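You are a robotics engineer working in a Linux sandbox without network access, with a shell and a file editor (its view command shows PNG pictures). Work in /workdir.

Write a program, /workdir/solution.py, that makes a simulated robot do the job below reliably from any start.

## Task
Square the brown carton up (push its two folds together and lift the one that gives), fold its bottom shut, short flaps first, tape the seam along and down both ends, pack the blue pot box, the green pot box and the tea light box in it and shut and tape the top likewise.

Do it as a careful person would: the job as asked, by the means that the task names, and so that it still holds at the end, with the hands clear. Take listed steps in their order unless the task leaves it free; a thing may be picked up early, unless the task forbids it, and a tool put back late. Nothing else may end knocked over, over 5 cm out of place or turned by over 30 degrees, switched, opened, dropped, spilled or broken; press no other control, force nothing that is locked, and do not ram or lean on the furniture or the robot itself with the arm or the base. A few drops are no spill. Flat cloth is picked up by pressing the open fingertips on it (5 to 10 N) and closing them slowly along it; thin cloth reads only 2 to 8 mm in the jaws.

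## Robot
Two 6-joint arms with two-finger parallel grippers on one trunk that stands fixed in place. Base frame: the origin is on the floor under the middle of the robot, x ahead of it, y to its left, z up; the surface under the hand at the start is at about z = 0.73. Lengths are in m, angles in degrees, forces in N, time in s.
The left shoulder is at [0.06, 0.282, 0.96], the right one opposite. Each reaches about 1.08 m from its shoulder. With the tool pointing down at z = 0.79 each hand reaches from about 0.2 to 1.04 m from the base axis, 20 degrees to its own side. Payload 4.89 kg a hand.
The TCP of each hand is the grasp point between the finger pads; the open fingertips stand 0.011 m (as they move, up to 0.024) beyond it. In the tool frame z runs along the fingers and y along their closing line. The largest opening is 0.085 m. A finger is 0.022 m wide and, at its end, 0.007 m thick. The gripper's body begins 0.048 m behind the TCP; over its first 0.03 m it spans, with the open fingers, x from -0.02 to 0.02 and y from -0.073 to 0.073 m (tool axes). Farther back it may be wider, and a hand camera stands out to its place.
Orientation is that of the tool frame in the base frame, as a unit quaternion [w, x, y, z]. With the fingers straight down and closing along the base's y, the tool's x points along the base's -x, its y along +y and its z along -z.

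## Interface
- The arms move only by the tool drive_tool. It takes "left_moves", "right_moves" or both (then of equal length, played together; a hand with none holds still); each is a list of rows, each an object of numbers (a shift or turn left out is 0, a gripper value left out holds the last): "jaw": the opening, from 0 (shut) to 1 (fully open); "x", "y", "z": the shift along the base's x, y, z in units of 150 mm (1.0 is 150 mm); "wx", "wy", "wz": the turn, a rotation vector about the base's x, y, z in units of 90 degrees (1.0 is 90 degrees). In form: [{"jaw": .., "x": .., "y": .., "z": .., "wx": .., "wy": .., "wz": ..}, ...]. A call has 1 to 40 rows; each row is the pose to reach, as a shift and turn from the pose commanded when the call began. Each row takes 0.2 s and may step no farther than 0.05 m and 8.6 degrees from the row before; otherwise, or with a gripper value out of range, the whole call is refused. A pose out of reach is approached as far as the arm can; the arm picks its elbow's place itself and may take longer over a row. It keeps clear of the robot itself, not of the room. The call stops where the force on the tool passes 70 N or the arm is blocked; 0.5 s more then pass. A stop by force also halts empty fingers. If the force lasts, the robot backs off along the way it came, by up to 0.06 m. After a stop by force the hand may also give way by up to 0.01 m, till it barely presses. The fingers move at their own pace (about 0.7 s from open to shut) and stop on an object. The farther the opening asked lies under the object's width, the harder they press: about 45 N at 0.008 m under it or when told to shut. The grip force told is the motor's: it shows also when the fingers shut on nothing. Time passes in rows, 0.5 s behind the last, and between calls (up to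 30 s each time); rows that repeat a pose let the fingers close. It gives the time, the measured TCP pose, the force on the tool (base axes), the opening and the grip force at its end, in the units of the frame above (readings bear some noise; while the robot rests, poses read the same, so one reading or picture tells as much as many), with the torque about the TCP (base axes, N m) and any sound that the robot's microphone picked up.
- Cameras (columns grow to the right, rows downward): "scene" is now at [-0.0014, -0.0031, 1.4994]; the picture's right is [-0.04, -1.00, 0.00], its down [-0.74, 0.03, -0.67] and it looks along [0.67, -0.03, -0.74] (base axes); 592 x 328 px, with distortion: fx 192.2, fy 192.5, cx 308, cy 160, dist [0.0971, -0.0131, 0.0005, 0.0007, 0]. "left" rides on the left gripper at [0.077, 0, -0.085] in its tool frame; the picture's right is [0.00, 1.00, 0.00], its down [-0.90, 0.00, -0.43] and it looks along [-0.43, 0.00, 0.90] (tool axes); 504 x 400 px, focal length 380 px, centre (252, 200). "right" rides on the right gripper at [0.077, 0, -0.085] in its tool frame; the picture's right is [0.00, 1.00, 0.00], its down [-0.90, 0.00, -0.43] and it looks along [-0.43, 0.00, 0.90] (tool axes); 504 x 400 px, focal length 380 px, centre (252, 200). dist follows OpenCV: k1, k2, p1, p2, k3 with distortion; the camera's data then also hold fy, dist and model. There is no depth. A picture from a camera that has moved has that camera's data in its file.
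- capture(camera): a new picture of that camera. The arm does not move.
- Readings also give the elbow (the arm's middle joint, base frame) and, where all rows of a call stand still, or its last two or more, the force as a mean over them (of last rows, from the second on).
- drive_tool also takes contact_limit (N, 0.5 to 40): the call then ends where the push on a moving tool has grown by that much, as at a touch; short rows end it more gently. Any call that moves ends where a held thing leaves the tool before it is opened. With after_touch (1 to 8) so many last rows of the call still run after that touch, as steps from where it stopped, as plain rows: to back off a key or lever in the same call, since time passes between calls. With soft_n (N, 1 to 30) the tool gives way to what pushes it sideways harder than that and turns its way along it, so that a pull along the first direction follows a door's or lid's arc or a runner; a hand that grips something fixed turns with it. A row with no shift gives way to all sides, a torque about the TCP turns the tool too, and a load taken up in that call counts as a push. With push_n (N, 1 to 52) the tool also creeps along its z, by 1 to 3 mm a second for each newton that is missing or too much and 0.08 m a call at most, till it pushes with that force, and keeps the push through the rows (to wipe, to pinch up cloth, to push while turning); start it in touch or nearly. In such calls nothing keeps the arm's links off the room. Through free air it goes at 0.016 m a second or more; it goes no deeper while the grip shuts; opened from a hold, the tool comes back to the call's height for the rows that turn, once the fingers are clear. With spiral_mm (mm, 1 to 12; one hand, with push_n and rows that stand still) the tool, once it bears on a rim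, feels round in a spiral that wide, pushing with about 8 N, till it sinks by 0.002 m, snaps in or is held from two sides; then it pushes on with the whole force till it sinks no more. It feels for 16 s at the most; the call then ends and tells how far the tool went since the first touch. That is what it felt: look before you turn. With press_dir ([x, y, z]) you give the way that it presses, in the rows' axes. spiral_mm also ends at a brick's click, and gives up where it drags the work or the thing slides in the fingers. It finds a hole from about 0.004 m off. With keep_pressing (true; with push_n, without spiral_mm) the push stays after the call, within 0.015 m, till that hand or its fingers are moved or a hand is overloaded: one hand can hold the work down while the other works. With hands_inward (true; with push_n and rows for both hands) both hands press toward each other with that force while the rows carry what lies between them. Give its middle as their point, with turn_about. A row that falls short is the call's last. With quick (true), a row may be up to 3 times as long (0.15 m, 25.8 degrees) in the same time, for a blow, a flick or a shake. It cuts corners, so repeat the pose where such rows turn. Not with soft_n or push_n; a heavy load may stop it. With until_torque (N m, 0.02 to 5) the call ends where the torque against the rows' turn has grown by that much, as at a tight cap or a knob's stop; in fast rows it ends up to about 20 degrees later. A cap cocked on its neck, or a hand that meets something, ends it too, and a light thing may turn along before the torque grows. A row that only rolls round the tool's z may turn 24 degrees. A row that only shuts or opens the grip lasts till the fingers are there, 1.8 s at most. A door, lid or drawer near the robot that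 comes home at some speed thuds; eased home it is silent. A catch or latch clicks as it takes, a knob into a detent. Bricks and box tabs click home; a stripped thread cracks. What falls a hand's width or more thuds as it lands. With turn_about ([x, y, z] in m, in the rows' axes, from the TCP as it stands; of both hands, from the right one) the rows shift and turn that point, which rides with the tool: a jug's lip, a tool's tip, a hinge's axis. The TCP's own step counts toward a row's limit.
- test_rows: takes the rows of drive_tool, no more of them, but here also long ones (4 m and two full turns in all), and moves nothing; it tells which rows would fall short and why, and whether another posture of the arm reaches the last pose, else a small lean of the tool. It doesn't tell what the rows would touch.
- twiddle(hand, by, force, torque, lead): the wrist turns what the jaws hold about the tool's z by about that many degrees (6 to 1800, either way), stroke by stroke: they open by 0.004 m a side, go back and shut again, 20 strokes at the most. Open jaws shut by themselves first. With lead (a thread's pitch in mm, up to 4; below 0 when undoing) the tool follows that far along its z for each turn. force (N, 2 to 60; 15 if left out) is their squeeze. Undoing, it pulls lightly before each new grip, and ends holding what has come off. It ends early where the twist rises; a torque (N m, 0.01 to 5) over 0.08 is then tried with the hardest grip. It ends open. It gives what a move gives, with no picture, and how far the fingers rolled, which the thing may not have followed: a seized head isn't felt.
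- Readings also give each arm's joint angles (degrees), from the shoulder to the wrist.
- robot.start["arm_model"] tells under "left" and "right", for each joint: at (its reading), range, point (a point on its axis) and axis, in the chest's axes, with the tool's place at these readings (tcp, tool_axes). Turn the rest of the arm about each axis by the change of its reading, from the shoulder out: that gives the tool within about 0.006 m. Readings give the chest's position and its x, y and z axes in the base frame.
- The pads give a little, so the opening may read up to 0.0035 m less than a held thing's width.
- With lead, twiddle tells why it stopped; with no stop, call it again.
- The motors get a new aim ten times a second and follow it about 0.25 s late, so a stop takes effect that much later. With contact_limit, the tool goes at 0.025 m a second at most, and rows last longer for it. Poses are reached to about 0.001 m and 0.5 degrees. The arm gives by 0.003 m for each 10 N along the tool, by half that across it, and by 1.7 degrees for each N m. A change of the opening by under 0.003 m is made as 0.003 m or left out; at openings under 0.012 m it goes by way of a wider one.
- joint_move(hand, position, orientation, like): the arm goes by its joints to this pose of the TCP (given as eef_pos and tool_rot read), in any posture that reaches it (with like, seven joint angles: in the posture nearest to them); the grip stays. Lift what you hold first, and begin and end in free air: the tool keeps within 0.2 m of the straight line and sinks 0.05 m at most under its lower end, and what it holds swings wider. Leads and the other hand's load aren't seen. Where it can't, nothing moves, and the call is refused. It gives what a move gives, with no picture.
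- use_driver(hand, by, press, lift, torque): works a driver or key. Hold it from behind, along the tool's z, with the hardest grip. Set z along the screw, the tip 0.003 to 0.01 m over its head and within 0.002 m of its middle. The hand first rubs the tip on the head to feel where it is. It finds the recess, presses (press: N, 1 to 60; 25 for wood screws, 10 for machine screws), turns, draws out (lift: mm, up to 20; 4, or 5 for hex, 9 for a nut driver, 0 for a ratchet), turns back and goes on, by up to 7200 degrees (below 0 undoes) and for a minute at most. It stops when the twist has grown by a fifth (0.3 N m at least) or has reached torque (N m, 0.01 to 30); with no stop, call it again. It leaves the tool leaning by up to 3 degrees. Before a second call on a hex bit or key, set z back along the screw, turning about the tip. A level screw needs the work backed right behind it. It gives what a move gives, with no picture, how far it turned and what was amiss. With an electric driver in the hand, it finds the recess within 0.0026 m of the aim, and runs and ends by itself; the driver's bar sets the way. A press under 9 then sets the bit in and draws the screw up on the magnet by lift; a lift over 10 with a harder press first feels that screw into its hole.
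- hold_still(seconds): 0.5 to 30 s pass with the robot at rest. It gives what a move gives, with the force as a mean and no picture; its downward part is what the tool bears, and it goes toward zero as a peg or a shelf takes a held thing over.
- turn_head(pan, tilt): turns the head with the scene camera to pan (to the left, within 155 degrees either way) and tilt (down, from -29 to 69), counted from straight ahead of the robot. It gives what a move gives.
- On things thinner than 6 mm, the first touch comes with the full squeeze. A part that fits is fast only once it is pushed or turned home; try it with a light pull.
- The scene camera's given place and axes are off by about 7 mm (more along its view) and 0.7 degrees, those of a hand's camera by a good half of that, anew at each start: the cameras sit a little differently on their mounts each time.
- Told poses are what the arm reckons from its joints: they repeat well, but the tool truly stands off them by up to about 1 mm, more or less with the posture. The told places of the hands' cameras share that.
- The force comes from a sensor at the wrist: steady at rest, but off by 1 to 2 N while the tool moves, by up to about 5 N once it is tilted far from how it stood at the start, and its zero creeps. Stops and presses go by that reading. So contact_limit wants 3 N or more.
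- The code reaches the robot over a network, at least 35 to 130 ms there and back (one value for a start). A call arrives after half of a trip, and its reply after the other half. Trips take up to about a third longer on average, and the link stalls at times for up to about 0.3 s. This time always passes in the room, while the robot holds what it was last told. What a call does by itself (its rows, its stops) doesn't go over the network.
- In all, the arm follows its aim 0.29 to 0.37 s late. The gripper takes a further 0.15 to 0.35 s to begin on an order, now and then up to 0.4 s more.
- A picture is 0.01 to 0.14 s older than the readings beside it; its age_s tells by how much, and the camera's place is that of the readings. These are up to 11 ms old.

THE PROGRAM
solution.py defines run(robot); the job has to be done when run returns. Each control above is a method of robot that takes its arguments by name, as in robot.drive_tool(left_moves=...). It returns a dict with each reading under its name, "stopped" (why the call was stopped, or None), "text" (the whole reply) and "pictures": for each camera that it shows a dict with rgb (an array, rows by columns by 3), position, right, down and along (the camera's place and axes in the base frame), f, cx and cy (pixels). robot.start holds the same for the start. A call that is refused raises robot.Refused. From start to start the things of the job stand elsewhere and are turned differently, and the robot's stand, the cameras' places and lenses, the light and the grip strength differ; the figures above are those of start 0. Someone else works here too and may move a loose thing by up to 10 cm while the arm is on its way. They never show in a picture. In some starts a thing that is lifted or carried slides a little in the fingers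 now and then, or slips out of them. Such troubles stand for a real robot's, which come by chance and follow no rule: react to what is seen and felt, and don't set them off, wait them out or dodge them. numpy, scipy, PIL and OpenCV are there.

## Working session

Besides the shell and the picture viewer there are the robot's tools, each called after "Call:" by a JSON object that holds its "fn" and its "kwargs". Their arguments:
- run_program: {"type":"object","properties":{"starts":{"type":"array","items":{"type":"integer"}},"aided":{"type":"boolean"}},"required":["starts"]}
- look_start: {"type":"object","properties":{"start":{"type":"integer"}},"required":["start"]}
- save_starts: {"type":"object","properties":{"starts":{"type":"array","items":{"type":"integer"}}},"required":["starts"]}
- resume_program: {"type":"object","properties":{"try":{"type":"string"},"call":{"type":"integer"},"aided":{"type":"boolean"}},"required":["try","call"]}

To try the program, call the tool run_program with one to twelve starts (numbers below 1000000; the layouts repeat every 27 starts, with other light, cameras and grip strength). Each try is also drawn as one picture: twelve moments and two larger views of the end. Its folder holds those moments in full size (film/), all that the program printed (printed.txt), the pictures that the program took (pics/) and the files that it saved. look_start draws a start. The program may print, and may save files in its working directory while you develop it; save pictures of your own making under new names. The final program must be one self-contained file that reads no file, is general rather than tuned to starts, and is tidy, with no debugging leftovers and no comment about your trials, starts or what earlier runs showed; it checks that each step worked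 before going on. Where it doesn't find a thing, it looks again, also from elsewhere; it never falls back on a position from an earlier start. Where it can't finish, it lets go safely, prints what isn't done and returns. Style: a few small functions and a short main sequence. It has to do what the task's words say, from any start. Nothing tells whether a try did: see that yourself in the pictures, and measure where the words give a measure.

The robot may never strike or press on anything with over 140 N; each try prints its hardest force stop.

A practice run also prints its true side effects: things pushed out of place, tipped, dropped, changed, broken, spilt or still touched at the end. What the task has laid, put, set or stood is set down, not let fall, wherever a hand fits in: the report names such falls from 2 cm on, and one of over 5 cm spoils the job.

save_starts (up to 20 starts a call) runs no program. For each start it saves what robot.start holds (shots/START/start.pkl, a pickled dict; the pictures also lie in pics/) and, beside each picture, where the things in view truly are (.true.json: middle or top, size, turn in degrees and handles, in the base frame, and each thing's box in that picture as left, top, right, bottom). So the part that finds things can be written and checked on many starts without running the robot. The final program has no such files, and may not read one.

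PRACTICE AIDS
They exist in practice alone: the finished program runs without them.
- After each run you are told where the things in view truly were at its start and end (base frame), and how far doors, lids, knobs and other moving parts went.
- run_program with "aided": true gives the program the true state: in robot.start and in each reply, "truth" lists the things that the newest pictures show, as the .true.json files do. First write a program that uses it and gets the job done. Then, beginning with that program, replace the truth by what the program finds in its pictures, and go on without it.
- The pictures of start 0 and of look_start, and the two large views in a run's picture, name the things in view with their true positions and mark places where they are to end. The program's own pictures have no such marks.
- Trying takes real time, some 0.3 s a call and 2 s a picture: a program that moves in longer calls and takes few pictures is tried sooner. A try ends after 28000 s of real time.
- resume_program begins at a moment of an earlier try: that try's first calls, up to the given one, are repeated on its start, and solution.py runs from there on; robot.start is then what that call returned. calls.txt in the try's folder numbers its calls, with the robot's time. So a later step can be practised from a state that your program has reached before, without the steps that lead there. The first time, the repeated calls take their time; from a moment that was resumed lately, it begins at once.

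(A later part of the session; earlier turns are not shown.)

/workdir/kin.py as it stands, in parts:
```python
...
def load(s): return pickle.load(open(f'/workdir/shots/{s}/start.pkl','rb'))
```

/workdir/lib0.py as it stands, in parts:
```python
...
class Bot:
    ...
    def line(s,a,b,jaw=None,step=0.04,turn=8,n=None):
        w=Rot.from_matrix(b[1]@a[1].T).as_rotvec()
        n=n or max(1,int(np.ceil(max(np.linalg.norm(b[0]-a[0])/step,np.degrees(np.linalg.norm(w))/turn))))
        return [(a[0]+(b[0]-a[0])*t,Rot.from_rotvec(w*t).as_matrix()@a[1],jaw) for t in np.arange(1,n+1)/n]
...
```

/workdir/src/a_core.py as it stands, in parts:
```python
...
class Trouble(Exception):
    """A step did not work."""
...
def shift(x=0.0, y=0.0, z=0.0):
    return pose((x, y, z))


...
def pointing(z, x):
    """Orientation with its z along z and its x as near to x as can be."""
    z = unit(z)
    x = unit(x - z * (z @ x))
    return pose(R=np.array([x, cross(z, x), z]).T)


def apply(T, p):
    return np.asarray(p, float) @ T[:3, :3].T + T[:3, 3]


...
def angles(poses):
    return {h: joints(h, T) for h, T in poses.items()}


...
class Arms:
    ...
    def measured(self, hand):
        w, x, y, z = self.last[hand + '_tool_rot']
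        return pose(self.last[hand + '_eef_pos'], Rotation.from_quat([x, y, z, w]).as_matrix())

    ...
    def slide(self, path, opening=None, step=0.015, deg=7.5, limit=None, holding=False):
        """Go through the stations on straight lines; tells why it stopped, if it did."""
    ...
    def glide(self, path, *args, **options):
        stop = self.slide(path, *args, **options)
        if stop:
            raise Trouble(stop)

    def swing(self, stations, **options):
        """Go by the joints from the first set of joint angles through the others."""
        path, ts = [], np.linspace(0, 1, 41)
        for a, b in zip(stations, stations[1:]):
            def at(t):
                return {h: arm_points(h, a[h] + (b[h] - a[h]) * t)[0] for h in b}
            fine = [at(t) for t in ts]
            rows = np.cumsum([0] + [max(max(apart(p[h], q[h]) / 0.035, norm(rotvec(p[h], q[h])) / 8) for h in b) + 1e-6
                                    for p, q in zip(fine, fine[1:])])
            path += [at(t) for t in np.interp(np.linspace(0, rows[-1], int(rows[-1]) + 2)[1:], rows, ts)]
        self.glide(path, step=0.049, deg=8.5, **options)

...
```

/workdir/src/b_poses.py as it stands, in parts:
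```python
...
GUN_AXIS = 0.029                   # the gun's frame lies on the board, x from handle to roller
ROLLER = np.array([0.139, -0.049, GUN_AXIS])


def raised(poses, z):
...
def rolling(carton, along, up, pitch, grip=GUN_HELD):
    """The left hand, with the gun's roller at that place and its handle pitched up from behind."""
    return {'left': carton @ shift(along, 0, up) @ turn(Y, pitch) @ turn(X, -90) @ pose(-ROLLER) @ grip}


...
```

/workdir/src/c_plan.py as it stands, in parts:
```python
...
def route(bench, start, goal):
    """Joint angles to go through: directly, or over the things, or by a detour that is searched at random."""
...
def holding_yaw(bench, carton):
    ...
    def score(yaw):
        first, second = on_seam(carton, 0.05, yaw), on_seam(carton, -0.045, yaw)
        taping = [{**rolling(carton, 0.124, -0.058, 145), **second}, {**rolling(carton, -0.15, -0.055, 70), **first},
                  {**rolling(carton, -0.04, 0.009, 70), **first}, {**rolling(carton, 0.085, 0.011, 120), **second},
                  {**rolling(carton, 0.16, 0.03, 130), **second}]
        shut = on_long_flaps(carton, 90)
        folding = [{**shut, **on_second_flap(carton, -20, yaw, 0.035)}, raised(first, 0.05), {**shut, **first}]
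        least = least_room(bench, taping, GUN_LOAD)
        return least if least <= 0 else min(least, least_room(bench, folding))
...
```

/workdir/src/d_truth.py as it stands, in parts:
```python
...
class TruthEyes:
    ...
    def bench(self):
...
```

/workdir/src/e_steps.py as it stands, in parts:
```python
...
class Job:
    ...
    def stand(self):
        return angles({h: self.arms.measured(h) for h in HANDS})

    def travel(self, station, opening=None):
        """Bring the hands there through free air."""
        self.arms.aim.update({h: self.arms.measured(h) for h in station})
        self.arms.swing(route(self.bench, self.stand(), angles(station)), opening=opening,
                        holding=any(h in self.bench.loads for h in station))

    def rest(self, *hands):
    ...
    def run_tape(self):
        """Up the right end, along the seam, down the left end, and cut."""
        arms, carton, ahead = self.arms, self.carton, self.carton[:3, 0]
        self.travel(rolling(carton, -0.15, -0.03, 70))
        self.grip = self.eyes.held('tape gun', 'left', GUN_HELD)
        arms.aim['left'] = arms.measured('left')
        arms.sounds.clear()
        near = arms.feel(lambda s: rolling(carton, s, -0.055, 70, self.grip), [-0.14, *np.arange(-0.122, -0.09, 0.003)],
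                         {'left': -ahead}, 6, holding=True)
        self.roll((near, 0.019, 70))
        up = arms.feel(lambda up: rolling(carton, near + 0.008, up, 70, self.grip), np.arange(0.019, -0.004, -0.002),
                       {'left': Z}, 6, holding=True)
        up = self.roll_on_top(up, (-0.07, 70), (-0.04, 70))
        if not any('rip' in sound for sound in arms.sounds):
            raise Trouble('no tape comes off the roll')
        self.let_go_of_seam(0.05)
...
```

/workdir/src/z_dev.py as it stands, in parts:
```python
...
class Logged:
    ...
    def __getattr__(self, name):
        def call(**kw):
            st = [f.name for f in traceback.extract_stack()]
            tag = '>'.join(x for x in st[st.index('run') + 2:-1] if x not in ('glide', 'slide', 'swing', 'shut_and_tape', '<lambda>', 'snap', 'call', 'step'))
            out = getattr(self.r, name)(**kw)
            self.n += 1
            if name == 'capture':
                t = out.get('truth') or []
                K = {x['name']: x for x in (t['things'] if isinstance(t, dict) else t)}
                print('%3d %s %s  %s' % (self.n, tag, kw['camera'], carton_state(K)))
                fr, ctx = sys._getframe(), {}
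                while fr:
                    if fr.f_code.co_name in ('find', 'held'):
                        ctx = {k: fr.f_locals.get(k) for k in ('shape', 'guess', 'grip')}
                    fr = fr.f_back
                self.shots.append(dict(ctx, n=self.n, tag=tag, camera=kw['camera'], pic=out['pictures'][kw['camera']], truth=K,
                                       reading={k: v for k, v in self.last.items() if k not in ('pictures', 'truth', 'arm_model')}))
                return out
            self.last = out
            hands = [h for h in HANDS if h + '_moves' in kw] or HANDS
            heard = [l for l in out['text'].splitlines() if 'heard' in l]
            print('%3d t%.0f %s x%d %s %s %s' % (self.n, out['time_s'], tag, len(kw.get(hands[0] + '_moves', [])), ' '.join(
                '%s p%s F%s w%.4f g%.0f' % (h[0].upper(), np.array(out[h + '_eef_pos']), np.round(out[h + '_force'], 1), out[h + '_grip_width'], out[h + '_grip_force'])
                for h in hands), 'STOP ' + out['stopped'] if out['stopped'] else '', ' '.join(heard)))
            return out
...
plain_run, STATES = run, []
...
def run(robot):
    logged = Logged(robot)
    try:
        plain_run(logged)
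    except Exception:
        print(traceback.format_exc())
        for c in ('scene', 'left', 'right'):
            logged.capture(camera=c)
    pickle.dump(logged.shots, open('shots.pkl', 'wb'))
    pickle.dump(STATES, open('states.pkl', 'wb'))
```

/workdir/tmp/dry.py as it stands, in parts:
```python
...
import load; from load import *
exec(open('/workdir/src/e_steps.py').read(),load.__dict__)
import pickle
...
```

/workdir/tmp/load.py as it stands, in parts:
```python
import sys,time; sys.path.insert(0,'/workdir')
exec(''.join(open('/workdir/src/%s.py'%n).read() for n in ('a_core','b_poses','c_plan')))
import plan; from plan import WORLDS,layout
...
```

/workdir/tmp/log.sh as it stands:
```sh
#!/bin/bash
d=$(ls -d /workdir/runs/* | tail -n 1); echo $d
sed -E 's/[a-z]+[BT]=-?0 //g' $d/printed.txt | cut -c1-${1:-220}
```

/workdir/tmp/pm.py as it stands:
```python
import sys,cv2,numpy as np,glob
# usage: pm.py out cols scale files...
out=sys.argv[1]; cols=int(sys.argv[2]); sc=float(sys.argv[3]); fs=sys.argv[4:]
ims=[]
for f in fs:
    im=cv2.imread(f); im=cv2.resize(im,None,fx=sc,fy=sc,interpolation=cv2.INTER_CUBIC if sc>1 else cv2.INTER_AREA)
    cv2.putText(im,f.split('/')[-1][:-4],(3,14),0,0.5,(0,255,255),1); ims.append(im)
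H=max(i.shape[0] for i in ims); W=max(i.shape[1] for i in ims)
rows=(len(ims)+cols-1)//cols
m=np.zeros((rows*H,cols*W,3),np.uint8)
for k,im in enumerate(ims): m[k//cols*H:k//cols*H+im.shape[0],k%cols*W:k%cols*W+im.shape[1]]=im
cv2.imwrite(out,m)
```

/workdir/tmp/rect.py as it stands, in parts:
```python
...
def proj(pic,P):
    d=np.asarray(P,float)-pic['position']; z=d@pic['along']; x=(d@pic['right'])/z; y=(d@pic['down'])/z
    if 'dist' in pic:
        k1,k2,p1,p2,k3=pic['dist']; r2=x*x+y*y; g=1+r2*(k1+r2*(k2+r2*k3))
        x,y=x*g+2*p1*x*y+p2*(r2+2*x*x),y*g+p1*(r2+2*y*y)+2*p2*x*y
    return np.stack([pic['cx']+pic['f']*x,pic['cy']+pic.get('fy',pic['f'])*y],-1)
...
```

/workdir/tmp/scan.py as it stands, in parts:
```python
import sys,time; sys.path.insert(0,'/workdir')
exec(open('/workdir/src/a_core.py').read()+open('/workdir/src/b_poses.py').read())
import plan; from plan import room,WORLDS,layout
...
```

```bash
cd /workdir; bash tmp/log.sh 300 | cut -c1-200
```

```text
/workdir/runs/039_start4
257 t517 fold_long_flaps>approach>travel x15 L p[0.417 0.204 0.881] F[0.5 0.3 0.7] w0.0000 g13 R p[ 0.66  -0.057  0.88 ] F[-0.4  1.   0.6] w0.0000 g19  
258 fold_long_flaps>approach>find left  bbf=90.5 btf=-49.9 bw=92.7 fbf=90.4 ftf=-48.8 lbf=97.3 ltf=100.9 lw=87.3 rtf=100.8 rw=87.3
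259 fold_long_flaps>approach>find right  bbf=90.5 btf=-49.9 bw=92.7 fbf=90.4 ftf=-48.8 lbf=97.3 ltf=100.9 lw=87.3 rw=87.3
  find half-shut carton spread off [0.2 -0.2 0.0 mm 0.2 deg]
260 t525 fold_long_flaps x18 L p[0.51  0.104 0.877] F[-0.8  3.1  6.8] w0.0000 g14 R p[0.569 0.043 0.877] F[ 3.4 -2.4  4.6] w0.0000 g14  
261 t526 fold_long_flaps>feel x3 L p[0.51  0.104 0.877] F[-0.8  2.9  6.1] w0.0000 g14  
262 t527 fold_long_flaps>feel x3 L p[0.51  0.104 0.874] F[0.5 2.7 6.7] w0.0000 g14  
263 t529 fold_long_flaps>feel x3 L p[0.51  0.104 0.872] F[0.6 0.1 7. ] w0.0000 g14  
264 t530 fold_long_flaps>feel x3 L p[0.51  0.104 0.872] F[-0.5  0.2 14.2] w0.0000 g14  
265 t532 fold_long_flaps x6 R p[ 0.62  -0.013  0.913] F[-0.3  0.6 -0.5] w0.0000 g19  
266 t537 fold_long_flaps>travel x22 R p[0.683 0.014 0.928] F[ 0.   0.2 -1.5] w0.0852 g0  
267 t539 fold_long_flaps>travel x7 R p[0.699 0.017 0.87 ] F[-0.5  0.2 -1. ] w0.0852 g0  
268 t546 fold_long_flaps x14 R p[0.605 0.118 0.87 ] F[-0.3  1.1  0.6] w0.0856 g0  
269 t548 fold_long_flaps>feel x3 R p[0.605 0.118 0.87 ] F[-0.8  1.1  0.9] w0.0852 g0  
270 t549 fold_long_flaps>feel x3 R p[0.604 0.118 0.865] F[-1.2  1.8  3.9] w0.0852 g1  
271 t550 fold_long_flaps>feel x3 R p[0.605 0.119 0.862] F[-1.4  1.1  6.1] w0.0856 g1  
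272 t551 fold_long_flaps>feel x3 R p[0.604 0.119 0.861] F[-1.6  2.4 12.6] w0.0856 g2  
273 t553 fold_long_flaps x5 L p[0.479 0.137 0.922] F[ 0.7 -0.7  0.4] w0.0000 g13  
274 t558 fold_long_flaps>locate>travel x19 L p[0.538 0.071 1.059] F[ 0.   1.  -0.3] w0.0852 g0  
275 fold_long_flaps>locate>find left  bbf=90.4 btf=90.6 bw=92.7 fbf=90.3 ftf=90.6 lbf=97.3 ltf=100.8 lw=87.3 rtf=100.7 rw=87.3
  find shut carton off [-0.9 -0.6 0.0 mm -0.2 deg]
276 t561 take_gun>locate>travel x14 L p[0.82  0.31  0.953] F[-0.4  0.9  0. ] w0.0852 g0  
277 take_gun>locate>find left  bbf=90.4 btf=90.6 bw=92.7 fbf=90.3 ftf=90.6 lbf=97.3 ltf=100.8 lw=87.3 rw=87.3
  find tape gun off [2.9 -1.2 0.0 mm -0.0 deg]
278 t566 take_gun>approach>travel x20 L p[0.784 0.375 0.888] F[1.1 0.  0. ] w0.0512 g0  
279 t570 take_gun>approach>travel x17 L p[0.752 0.413 0.842] F[ 1.1 -0.2  0.4] w0.0512 g0  
280 take_gun>approach>find left  bbf=90.3 btf=90.6 bw=92.7 fbf=90.3 ftf=90.6 lbf=97.3 ltf=100.8 lw=87.3 rw=87.3
  find tape gun off [0.0 0.0 0.0 mm -0.0 deg]
281 t575 take_gun x6 L p[0.788 0.368 0.773] F[ 1.  -0.2  0.5] w0.0512 g0  
282 t577 take_gun>wait x6 L p[0.788 0.368 0.773] F[1.9 0.  0.8] w0.0220 g24  
283 t579 take_gun x7 L p[0.788 0.369 0.863] F[ 0.9 -0.2 -4.4] w0.0220 g24  
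284 t587 run_tape>travel x29 L p[ 0.435 -0.058  1.089] F[ 1.2  0.  -3.4] w0.0220 g24  
285 t589 run_tape>travel x5 L p[ 0.378 -0.075  1.   ] F[ 1.3 -0.5 -3.5] w0.0220 g23  
286 run_tape>held left  bbf=90.3 btf=90.6 bw=92.7 fbf=90.3 ftf=90.6 lbf=97.3 ltf=100.7 lw=87.3 rw=87.3
  held {'name': 'red tape gun', 'centre': [0.381, -0.071, 0.931], 'size': [0.307, 0.125, 0.058], 'yaw': 47.0, 'tilt': 89, 'foot_top_z': [0.765, 1.097], 'handles': [[0.372, -0.082, 1.025]]} expected ce
287 t590 run_tape>feel x4 L p[ 0.384 -0.067  0.975] F[ 0.8 -0.1 -3.9] w0.0220 g24  
288 t592 run_tape>feel x4 L p[ 0.397 -0.056  0.976] F[ 0.5 -0.8 -4. ] w0.0220 g24  
289 t593 run_tape>feel x3 L p[ 0.399 -0.054  0.975] F[-0.1 -1.8 -3.5] w0.0220 g24  
290 t594 run_tape>feel x3 L p[ 0.401 -0.052  0.975] F[-1.8 -3.4 -4.1] w0.0220 g24  
291 t596 run_tape>feel x3 L p[ 0.403 -0.05   0.975] F[-2.2 -4.5 -3.6] w0.0220 g24  heard: rip
292 t597 run_tape>feel x3 L p[ 0.405 -0.048  0.975] F[-2.7 -4.8 -4.6] w0.0224 g24  
293 t598 run_tape>feel x3 L p[ 0.407 -0.047  0.976] F[-3.4 -5.7 -3.9] w0.0228 g24  
294 t601 run_tape>roll x11 L p[ 0.407 -0.047  1.049] F[ 1.5 -0.5 -4.3] w0.0220 g24  heard: snap, rip
295 t602 run_tape>feel x3 L p[ 0.412 -0.042  1.049] F[ 0.6 -0.6 -3.6] w0.0220 g24  
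296 t604 run_tape>feel x3 L p[ 0.412 -0.042  1.047] F[ 1.  -0.8 -3.8] w0.0220 g24  
297 t605 run_tape>feel x3 L p[ 0.412 -0.042  1.046] F[ 1.1 -0.9 -3.7] w0.0220 g24  
298 t606 run_tape>feel x3 L p[ 0.412 -0.042  1.044] F[ 1.3 -0.4 -4.1] w0.0220 g24  
299 t608 run_tape>feel x3 L p[ 0.412 -0.041  1.042] F[ 1.2 -1.  -1. ] w0.0220 g24  
300 t609 run_tape>feel x3 L p[ 0.412 -0.041  1.041] F[ 0.8 -1.5  2.8] w0.0220 g24  heard: rip
301 t610 run_tape>roll_on_top>roll x5 L p[ 0.435 -0.02   1.041] F[ 1.  -0.6  1. ] w0.0220 g24  heard: rip
302 t612 run_tape>roll_on_top>roll x5 L p[0.456 0.    1.04 ] F[ 0.3 -1.3  4.1] w0.0220 g24  heard: rip
303 t614 run_tape>let_go_of_seam x8 R p[0.679 0.036 0.94 ] F[-0.2  1.2 -1.4] w0.0852 g0  
304 t616 run_tape>roll_on_top>roll x6 L p[0.485 0.027 1.046] F[ 0.2 -1.4  6.3] w0.0220 g24  heard: rip
305 t619 run_tape>roll_on_top>roll x9 L p[0.53  0.069 1.059] F[-0.2 -1.   7.1] w0.0220 g24  heard: rip
306 t622 run_tape>roll_on_top>roll x10 L p[0.577 0.113 1.068] F[-0.9 -1.   9.8] w0.0220 g24  heard: rip
307 t624 run_tape>roll_on_top>roll x10 L p[0.626 0.158 1.068] F[ 0.3 -0.1 11.7] w0.0220 g23  heard: rip
308 t627 run_tape>roll_on_top>roll x10 L p[0.676 0.204 1.054] F[ 0.4 -0.8  5.8] w0.0220 g24  heard: rip
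309 t629 run_tape>travel x5 R p[0.535 0.052 0.905] F[ 0.7  0.2 -1.2] w0.0852 g0  
310 t630 run_tape>feel x5 R p[0.535 0.052 0.872] F[-0.9  0.4 -0.7] w0.0852 g0  
311 t632 run_tape>feel x3 R p[0.535 0.052 0.864] F[-0.2  0.7 -1.2] w0.0852 g0  
312 t633 run_tape>feel x3 R p[0.535 0.052 0.862] F[-0.8  1.2  0.8] w0.0852 g0  
313 t634 run_tape>feel x3 R p[0.535 0.052 0.862] F[-1.3  1.5  5.6] w0.0856 g1  
314 t636 run_tape>feel x3 R p[0.535 0.052 0.861] F[-3.2  0.7 13.2] w0.0856 g1  
315 t637 run_tape>feel x3 R p[0.535 0.052 0.861] F[-4.9  0.6 20.8] w0.0856 g2  
316 t641 run_tape>roll x17 L p[0.748 0.272 1.007] F[ 1.4 -0.1 -3.1] w0.0220 g24  heard: rip
317 t642 run_tape>feel x4 L p[0.758 0.282 0.985] F[ 1.7  0.1 -2.9] w0.0220 g24  
318 t644 run_tape>feel x3 L p[0.757 0.281 0.985] F[ 1.5 -0.2 -2.9] w0.0220 g24  
319 t645 run_tape>feel x3 L p[0.756 0.279 0.985] F[ 1.8  0.3 -3.2] w0.0220 g24  
320 t646 run_tape>feel x3 L p[0.755 0.278 0.985] F[ 2.8  1.5 -2.6] w0.0220 g24  
321 t648 run_tape>feel x3 L p[0.754 0.277 0.985] F[ 4.4  3.  -2.5] w0.0220 g24  
322 t649 run_tape>feel x3 L p[0.753 0.277 0.986] F[ 5.   2.9 -3.2] w0.0220 g24  heard: rip
323 t650 run_tape>feel x3 L p[0.751 0.275 0.986] F[ 6.1  4.  -2.1] w0.0224 g24  
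324 t653 run_tape>roll x8 L p[0.751 0.275 0.935] F[ 5.2  3.9 -1.9] w0.0224 g24  heard: rip, snap, rip
325 t654 run_tape>roll x3 L p[0.743 0.269 0.944] F[ 4.6  3.2 -3.9] w0.0224 g24  
326 t657 run_tape>roll x14 L p[0.779 0.301 1.002] F[ 1.6  0.  -3.3] w0.0224 g24  
327 t660 run_tape>let_go_of_seam x8 R p[ 0.61  -0.029  0.939] F[-0.2  0.2 -2.1] w0.0852 g0  
328 t665 return_gun>travel x21 L p[0.788 0.368 0.853] F[ 1.6 -0.3 -3.2] w0.0220 g23  heard: snap
329 t667 return_gun>feel x7 L p[0.788 0.368 0.789] F[ 1.4 -0.4 -3.4] w0.0220 g24  
330 t668 return_gun>feel x3 L p[0.787 0.368 0.78 ] F[ 1.5 -0.5 -3. ] w0.0220 g24  
331 t670 return_gun>feel x3 L p[0.788 0.368 0.779] F[ 1.3 -0.5 -3.6] w0.0220 g24  
332 t671 return_gun>feel x3 L p[0.788 0.368 0.777] F[ 1.4 -0.4 -3. ] w0.0220 g24  
333 t672 return_gun>feel x3 L p[0.788 0.368 0.774] F[ 1.4 -0.1 -3.2] w0.0220 g24  
334 t673 return_gun>feel x3 L p[0.788 0.368 0.772] F[ 1.8 -0.7 -3.5] w0.0220 g24  
335 t675 return_gun>feel x3 L p[0.788 0.368 0.771] F[ 1.7 -0.2 -2.6] w0.0220 g24  
336 t676 return_gun>feel x3 L p[0.788 0.368 0.771] F[ 2.  -0.6  3.5] w0.0220 g24  
337 t678 return_gun x5 L p[0.788 0.368 0.77 ] F[ 1.2 -0.4  1.1] w0.0508 g0  
338 t680 return_gun x6 L p[0.747 0.418 0.833] F[ 1.3 -0.7  0.5] w0.0508 g0  
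339 t684 rest>travel x18 L p[0.45  0.449 1.05 ] F[ 0.2  0.5 -0.1] w0.0508 g0 R p[ 0.45  -0.45   1.051] F[0.  0.2 0.9] w0.0852 g0  
340 t690 travel x25 R p[ 0.438 -0.03   0.901] F[-2.2 -1.  -2.3] w0.0852 g0  
341  right  bbf=90.1 btf=90.6 bw=92.7 fbf=90.1 ftf=90.6 lbf=97.2 ltf=101.3 lw=87.3 rtf=100.7 rw=87.3
342 t695 rest>travel x24 R p[ 0.45  -0.45   1.051] F[-0.5  0.7  0.7] w0.0852 g0  
343 t698 travel x12 L p[0.684 0.216 0.901] F[0.8 2.1 1.1] w0.0508 g0  
344  left  bbf=90.1 btf=90.6 bw=92.7 fbf=90.1 ftf=90.6 lbf=97.2 ltf=101.3 lw=87.3 rtf=100.7
345 t702 rest>travel x12 L p[0.45  0.451 1.05 ] F[0.2 0.4 0.1] w0.0508 g0  
346 t705 travel x16 R p[ 0.686 -0.095  0.963] F[ 1.1 -0.3 -3.5] w0.0852 g0 STOP stopped in row 16 (right hand): the arm was blocked (hand on something outside); the commanded pose is now the measured 
stopped in row 16 (right hand): the arm was blocked (hand on something outside); the commanded pose is now the measured one
```

```bash
cd /workdir
ls runs/039_start4/pics runs/039_start4/film | head -50; python3 tmp/pm.py tmp/m.png 2 1.4 $(ls runs/039_start4/pics/*.png | tail -4)
```

```text
runs/039_start4/film:
00_0s.png
01_25s.png
02_57s.png
03_84s.png
04_111s.png
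05_162s.png
06_212s.png
07_299s.png
08_376s.png
09_465s.png
10_653s.png
11_705s.png

runs/039_start4/pics:
302_left.json
302_left.png
303_right.json
303_right.png
321_left.json
321_left.png
323_left.json
323_left.png
326_left.json
326_left.png
333_left.json
333_left.png
391_right.json
391_right.png
394_left.json
394_left.png
```

View /workdir/tmp/m.png

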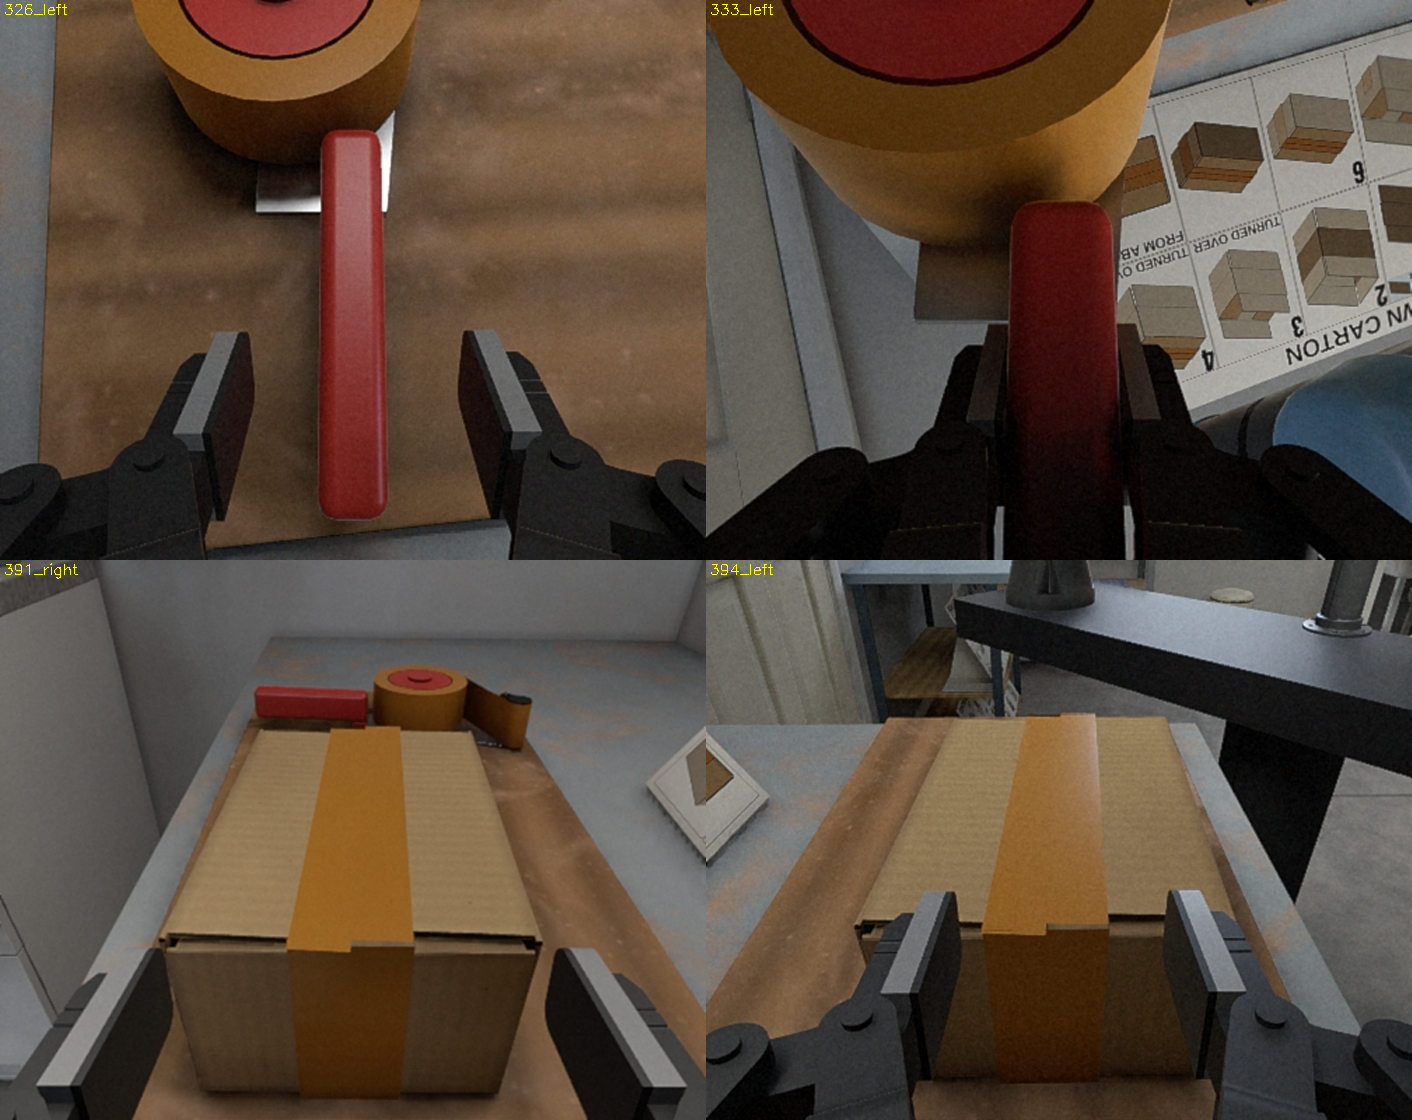

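```bash
cd /workdir && bash tmp/log.sh 400 | grep held; cat tmp/rect.py; cat > tmp/t9.py <<'EOF'
import pickle,sys,re
exec(''.join(open('/workdir/src/%s.py'%n).read() for n in ('a_core','b_poses','c_plan')))
sh=pickle.load(open('runs/037_start4/shots.pkl','rb'))
print([(s['n'],s['tag'],s['camera']) for s in sh])
def rect(pic,T,w,h,res=0.0004):
    xs,ys=np.meshgrid(np.arange(-w/2,w/2,res),np.arange(h/2,-h/2,-res))
    P=apply(T,np.c_[xs.ravel(),ys.ravel(),0*xs.ravel()])-pic['position']
    d=P@np.array(pic['along']); u=pic['cx']+pic['f']*(P@np.array(pic['right']))/d; v=pic['cy']+pic['f']*(P@np.array(pic['down']))/d
    return cv2.remap(pic['rgb'],u.reshape(xs.shape).astype('f4'),v.reshape(xs.shape).astype('f4'),cv2.INTER_CUBIC)
ims=[]
for s in sh:
    if s['n'] in (150,151):
        sg=1 if s['camera']=='left' else -1
        T=s['guess']@shift(sg*0.1035,0,-0.05)@pointing(sg*X,sg*Y)
        im=rect(s['pic'],T,0.2,0.14).copy()
        for k in range(0,12): y=int((0.02+k*0.01)/0.0004); cv2.line(im,(0,y),(30,y),(255,255,0),1); cv2.putText(im,str(k*10),(32,y+4),0,0.4,(255,255,0))
        ims.append(np.vstack([cv2.resize(s['pic']['rgb'],(500,400)),im]))
cv2.imwrite('tmp/m.png',np.hstack(ims)[:,:,::-1])
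EOF
python3 tmp/t9.py; grep -il leaflet runs/*/printed.txt | head
```

```text
286 run_tape>held left  bbf=90.3 btf=90.6 bw=92.7 fbf=90.3 ftf=90.6 lbf=97.3 ltf=100.7 lw=87.3 rw=87.3
  held {'name': 'red tape gun', 'centre': [0.381, -0.071, 0.931], 'size': [0.307, 0.125, 0.058], 'yaw': 47.0, 'tilt': 89, 'foot_top_z': [0.765, 1.097], 'handles': [[0.372, -0.082, 1.025]]} expected centre [ 0.383 -0.073  0.933] handle [ 0.372 -0.084  1.027]
import sys; sys.path.insert(0,'/workdir')
from lib0 import *
def loadpic(f):
    j=json.load(open(f[:-4]+'.json')); j={k:(np.array(v) if isinstance(v,list) else v) for k,v in j.items()}
    j['rgb']=cv2.imread(f)[...,::-1].copy(); return j
def proj(pic,P):
    d=np.asarray(P,float)-pic['position']; z=d@pic['along']; x=(d@pic['right'])/z; y=(d@pic['down'])/z
    if 'dist' in pic:
        k1,k2,p1,p2,k3=pic['dist']; r2=x*x+y*y; g=1+r2*(k1+r2*(k2+r2*k3))
        x,y=x*g+2*p1*x*y+p2*(r2+2*x*x),y*g+p1*(r2+2*y*y)+2*p2*x*y
    return np.stack([pic['cx']+pic['f']*x,pic['cy']+pic.get('fy',pic['f'])*y],-1)
def rectify(pic,o,ex,ey,xr,yr,res):
    xs=np.arange(xr[0],xr[1],res); ys=np.arange(yr[1],yr[0],-res)
    P=np.asarray(o)+xs[None,:,None]*ex+ys[:,None,None]*ey
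    uv=proj(pic,P).astype(np.float32)-0.5
    return cv2.remap(pic['rgb'],uv[...,0],uv[...,1],cv2.INTER_CUBIC)
def grid(im,xr,yr,res,step=0.02):
    im=im.copy(); ov=im.copy()
    for x in np.arange(np.ceil(xr[0]/step)*step,xr[1],step):
        c=int(round((x-xr[0])/res)); cv2.line(ov,(c,0),(c,im.shape[0]),(0,255,255),1); cv2.putText(im,'%d'%round(x*1000),(c+2,12),0,0.4,(255,255,0),1); cv2.putText(ov,'%d'%round(x*1000),(c+2,12),0,0.4,(255,255,0),1)
    for y in np.arange(np.ceil(yr[0]/step)*step,yr[1],step):
        r=int(round((yr[1]-y)/res)); cv2.line(ov,(0,r),(im.shape[1],r),(0,255,255),1); cv2.putText(im,'%d'%round(y*1000),(2,r-2),0,0.4,(255,255,0),1); cv2.putText(ov,'%d'%round(y*1000),(2,r-2),0,0.4,(255,255,0),1)
    return cv2.addWeighted(im,0.75,ov,0.25,0)
[(67, 'fold_long_flaps>approach>find', 'left'), (68, 'fold_long_flaps>approach>find', 'right'), (83, 'fold_long_flaps>locate>find', 'left'), (85, 'take_gun>locate>find', 'left'), (87, 'take_gun>approach>find', 'left'), (93, 'run_tape>held', 'left'), (147, 'turn_over>locate>find', 'right'), (150, 'turn_over>approach>find', 'left'), (151, 'turn_over>approach>find', 'right'), (184, 'turn_over>locate>find', 'left'), (186, 'pack_boxes>spread_long_flaps>approach>find', 'left'), (187, 'pack_boxes>spread_long_flaps>approach>find', 'right'), (192, 'pack_boxes>pack>pick>approach>find', 'right'), (198, 'pack_boxes>pack>place>held', 'right'), (211, 'pack_boxes>pack>pick>approach>find', 'left'), (217, 'pack_boxes>pack>place>held', 'left'), (230, 'pack_boxes>pack>pick>approach>find', 'right'), (236, 'pack_boxes>pack>place>held', 'right'), (248, 'fold_short_flaps>approach>find', 'left'), (249, 'fold_short_flaps>approach>find', 'right'), (258, 'fold_long_flaps>approach>find', 'left'), (259, 'fold_long_flaps>approach>find', 'right'),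 (270, '', 'scene'), (271, '', 'left'), (272, '', 'right')]
runs/020_start4/printed.txt
```

View /workdir/tmp/m.png

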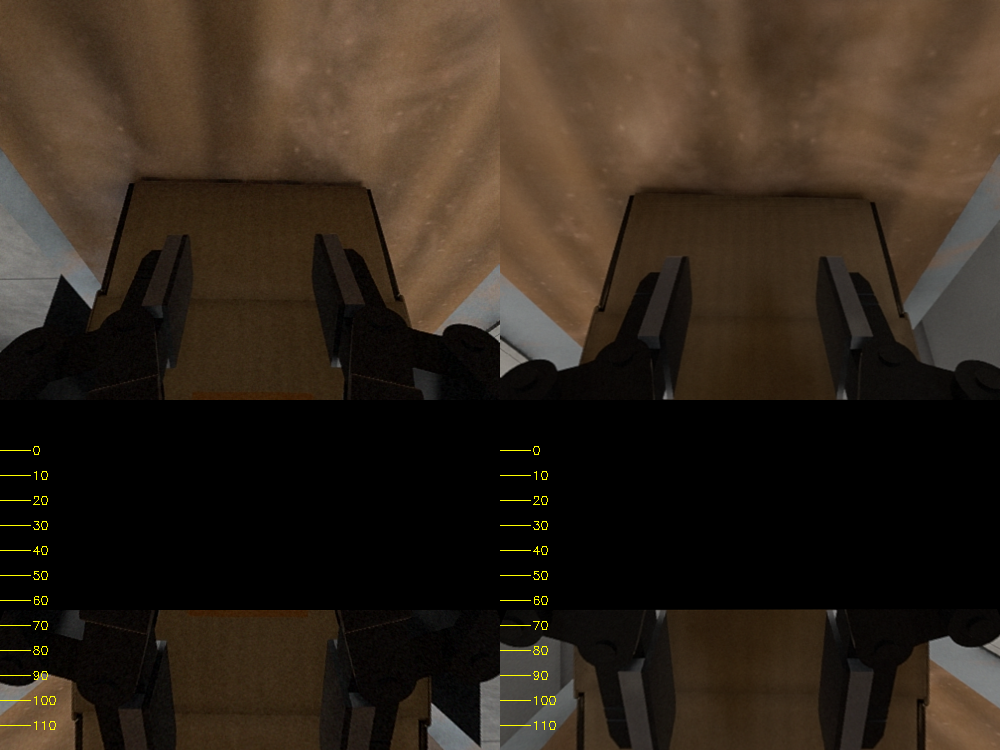

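```bash
cd /workdir && cat > tmp/t9.py <<'EOF'
import glob,json,cv2,numpy as np
best=[]
for f in glob.glob('runs/*/pics/*.json')+glob.glob('shots/*/pics/*t.json'):
    j=json.load(open(f))
    if 'dist' in j or 'position' not in j: continue
    d=np.array([0.842,-0.158,0.863])-j['position']; z=d@j['along']
    if 'start4' in f and z>0.1:
        x,y=d@j['right']/z,d@j['down']/z
        best.append((np.hypot(x,y),z,f))
for b in sorted(best)[:6]: print(b)
im=cv2.imread(sorted(best)[0][2][:-5]+'.png'); cv2.imwrite('tmp/m.png',cv2.resize(im,None,fx=2.4,fy=2.4,interpolation=cv2.INTER_CUBIC))
EOF
python3 tmp/t9.py
```

```text
(np.float64(0.07614346550703614), np.float64(0.5390834499999999), 'runs/009_start4/pics/027_left.json')
(np.float64(0.1165850602864945), np.float64(0.54459296), 'runs/025_start4/pics/181_left.json')
(np.float64(0.12669902537405472), np.float64(0.5484048100000001), 'runs/025_start4/pics/177_left.json')
(np.float64(0.12761290293163577), np.float64(0.5262861899999999), 'runs/009_start4/pics/033_left.json')
(np.float64(0.1754375994361021), np.float64(0.54804868), 'runs/009_start4/pics/046_left.json')
(np.float64(0.18692536571513124), np.float64(0.5645986799999999), 'runs/036_start4/pics/155_left.json')
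```

View /workdir/tmp/m.png

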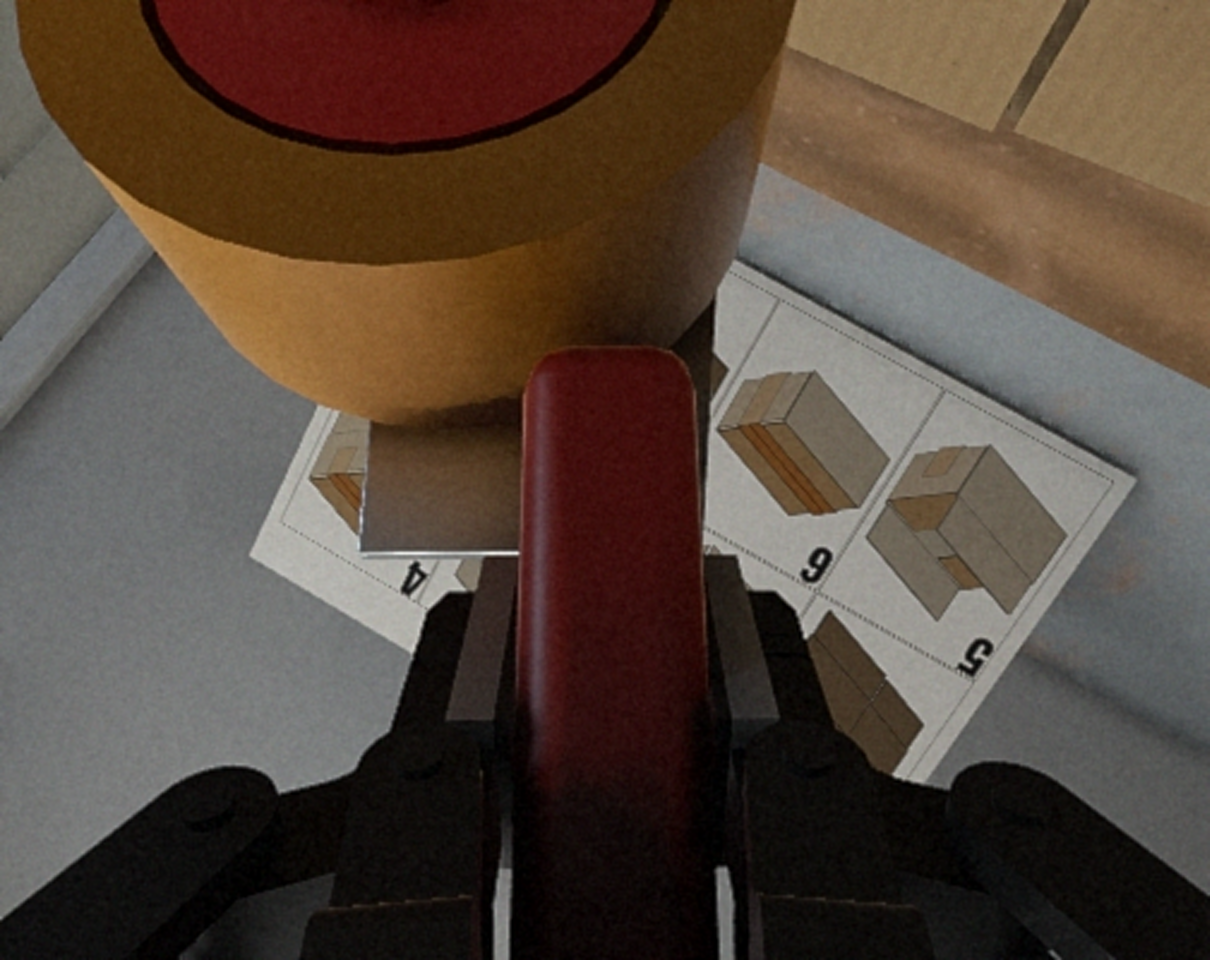

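```bash
cd /workdir && python3 - <<'EOF'
p='src/e_steps.py'; s=open(p).read()
s=s.replace('''        self.arms.aim.update({h: self.arms.measured(h) for h in station})
        self.arms.swing(route(self.bench, self.stand(), angles(station)), opening=opening,
                        holding=any(h in self.bench.loads for h in station))
''','''        for _ in range(3):
            self.arms.aim.update({h: self.arms.measured(h) for h in station})
            stop = self.arms.swing(route(self.bench, self.stand(), angles(station)), opening=opening,
                                   holding=any(h in self.bench.loads for h in station))
            if not stop:
                return
        raise Trouble(stop)
''')
s=s.replace("rolling(carton, s, -0.055, 70, self.grip)","rolling(carton, s, -DOWN_THE_END, 70, self.grip)").replace("-0.058","-DOWN_THE_END")
open(p,'w').write(s)
p='src/a_core.py'; s=open(p).read()
s=s.replace("        self.glide(path, step=0.049, deg=8.5, **options)","        return self.slide(path, step=0.049, deg=8.5, **options)")
open(p,'w').write(s)
p='src/b_poses.py'; s=open(p).read()
s=s.replace("ROLLER = np.array([0.139, -0.049, GUN_AXIS])\n","ROLLER = np.array([0.139, -0.049, GUN_AXIS])\nDOWN_THE_END = 0.046               # the tape goes about half way down the end walls\n")
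open(p,'w').write(s)
p='src/z_dev.py'; s=open(p).read()
s=s.replace("'STOP ' + out['stopped'] if out['stopped'] else ''","'STOP ' + out['stopped'] if out['stopped'] else ' '.join(l for l in out['text'].splitlines() if 'reach' in l)")
s=s.replace("""        plain_run(logged)
""","""        plain_run(logged)
        logged.capture(camera='scene')
""")
open(p,'w').write(s)
EOF
sed -i 's/-0.058, 145/-0.046, 145/; s/-0.15, -0.055, 70/-0.15, -0.046, 70/' src/c_plan.py; cat tmp/load.py | head -40; cat tmp/dryall.sh; bash tmp/dryall.sh 2>&1 | tail -80
```

```text
import sys,time; sys.path.insert(0,'/workdir')
exec(''.join(open('/workdir/src/%s.py'%n).read() for n in ('a_core','b_poses','c_plan')))
import plan; from plan import WORLDS,layout
np.set_printoptions(precision=3,suppress=True,linewidth=200)
def flat_of(s):
    t=layout(s)['brown carton inside']; return pose([*t['top'][:2],0.742])@turn(Z,t['yaw'])@shift(0.07,0.045)@turn(Z,180)
def bench_of(s):
    B,leaf=WORLDS[s]; T=layout(s); b=Bench(B@turn(Z,180),leaf@turn(Z,180)); on=lambda t: pose([*t['centre'][:2],0.742])@turn(Z,t['yaw'])
    b.gun=on(T['red tape gun']) if 'red tape gun' in T else B@shift(-0.3)@turn(Z,85)
    b.boxes={n:on(T[n]) for n in BOXES}; return b
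PART=['upper','elbow','fore','w1','w2','w3','knuckle','cam','fing','fing']
def why(qs,blocks,loads={},fingers=False,moving=HANDS):
    out=[]; arms=[]; n=10 if fingers else 8
    nm=lambda i: PART[i%n] if i<6*n else 'load'
    for h,q in qs.items():
        b=arm_balls(h,q,loads.get(h),fingers); arms.append(b); l=(q[:,None]-JOINT_RANGE).dot([[1,0],[0,-1]]).min(axis=1)
        if h not in moving: continue
        out+=[(0.817*(1-cosd(q[2]/2))-0.004,h+' far'),(0.006*l.min(),h+' lim%d'%l.argmin()),(0.004*(82-abs(abs(q[4])-90)),h+' sing')]
        for k,(T,half) in enumerate(blocks):
            d=norm(np.maximum(abs(apply(T,b[:,:3]))-half,0),axis=1)-b[:,3]; out.append((d.min(),'%s %s block%d'%(h,nm(d.argmin()),k)))
    if len(arms)==2:
        a,b=arms; d=norm(a[:,None,:3]-b[:,:3],axis=2)-a[:,None,3]-b[:,3]; i,j=np.unravel_index(d.argmin(),d.shape); out.append((d.min(),nm(i)+'-'+nm(j)))
    m=min(out); return round(float(m[0]),3),m[1]
cd /workdir; export OMP_NUM_THREADS=1 OPENBLAS_NUM_THREADS=1
(python3 tmp/dry.py $1 0 1 2 3 4 5 6 7 8 9 10 11 12 13 > tmp/o1.txt 2>&1 &  python3 tmp/dry.py $1 14 15 16 17 18 19 20 21 22 23 24 25 26 > tmp/o2.txt 2>&1; wait); cat tmp/o1.txt tmp/o2.txt | grep -v "load block3"
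      route ['run', 'shut_and_tape', 'run_tape'] 1.6 s 5 140 126
start 0 calls 357 pics 39 sim 710 s cpu 16 
      pack_boxes>pack>place>travel (0.002, 'left load block5')
start 1 calls 3 pics 1 sim 6 s cpu 4  TROUBLE no place on the board is within reach of both hands at ['make_room', 'choose_spot']
      route ['run', 'shut_and_tape', 'run_tape'] 1.5 s 6 158 133
start 2 calls 297 pics 32 sim 604 s cpu 13 
      pack_boxes>pack>place>travel (0.002, 'right load block5')
      route ['run', 'square_up', 'locate'] 0.0 s 4 89 35
      route ['run', 'shut_and_tape', 'run_tape'] 1.6 s 6 133 126
start 3 calls 329 pics 36 sim 666 s cpu 14 
      pack_boxes>pack>place>travel (0.002, 'left load block5')
start 4 calls 312 pics 34 sim 632 s cpu 10 
      pack_boxes>pack>place>travel (0.002, 'right load block5')
start 5 calls 314 pics 34 sim 626 s cpu 10 
      pack_boxes>pack>place>travel (0.002, 'right load block5')
start 6 calls 315 pics 34 sim 636 s cpu 10 
      pack_boxes>pack>place>travel (0.002, 'right load block5')
start 7 calls 296 pics 32 sim 595 s cpu 8 
      pack_boxes>pack>place>travel (0.002, 'right load block5')
start 8 calls 296 pics 32 sim 601 s cpu 9 
      pack_boxes>pack>place>travel (0.001, 'left load block5')
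      route ['run', 'shut_and_tape', 'run_tape'] 1.5 s 5 131 123
start 9 calls 349 pics 38 sim 680 s cpu 13 
      pack_boxes>pack>place>travel (0.002, 'right load block5')
start 10 calls 330 pics 36 sim 667 s cpu 12 
      pack_boxes>pack>place>travel (0.002, 'right load block5')
      route ['run', 'shut_and_tape', 'run_tape'] 2.1 s 5 133 122
      route ['run', 'shut_and_tape', 'run_tape'] 1.6 s 6 133 122
start 11 calls 330 pics 36 sim 657 s cpu 14 
      pack_boxes>pack>place>travel (0.002, 'right load block5')
start 12 calls 331 pics 36 sim 669 s cpu 12 
      pack_boxes>pack>place>travel (0.002, 'right load block5')
start 13 calls 296 pics 32 sim 596 s cpu 8 
      pack_boxes>pack>place>travel (0.001, 'right load block5')
      route ['run', 'turn_over', 'approach'] 1.9 s 4 255 255
      route ['run', 'shut_and_tape', 'run_tape'] 1.7 s 6 144 131
start 14 calls 296 pics 32 sim 597 s cpu 13 
      pack_boxes>pack>place>travel (0.002, 'right load block5')
start 15 calls 314 pics 34 sim 633 s cpu 17 
      pack_boxes>pack>place>travel (0.002, 'right load block5')
start 16 calls 313 pics 34 sim 631 s cpu 14 
      pack_boxes>pack>place>travel (0.002, 'right load block5')
start 17 calls 313 pics 34 sim 627 s cpu 10 
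      pack_boxes>pack>place>travel (0.002, 'right load block5')
start 18 calls 298 pics 32 sim 598 s cpu 8 
      pack_boxes>pack>place>travel (0.002, 'right load block5')
start 19 calls 334 pics 36 sim 673 s cpu 10 
      pack_boxes>pack>place>travel (0.002, 'right load block5')
start 20 calls 318 pics 34 sim 655 s cpu 9 
      pack_boxes>pack>place>travel (0.001, 'right load block5')
start 21 calls 332 pics 36 sim 659 s cpu 10 
      pack_boxes>pack>place>travel (0.002, 'right load block5')
start 22 calls 333 pics 36 sim 675 s cpu 13 
      pack_boxes>pack>place>travel (0.002, 'right load block5')
start 23 calls 314 pics 34 sim 632 s cpu 9 
      pack_boxes>pack>place>travel (0.001, 'right load block5')
start 24 calls 296 pics 32 sim 600 s cpu 9 
      pack_boxes>pack>place>travel (0.002, 'right load block5')
start 25 calls 295 pics 32 sim 596 s cpu 13 
      square_up (0.004, 'right fore block1')
      pack_boxes>pack>place>travel (0.002, 'right load block5')
start 26 calls 314 pics 34 sim 631 s cpu 10 
      pack_boxes>pack>place>travel (0.002, 'right load block5')
```

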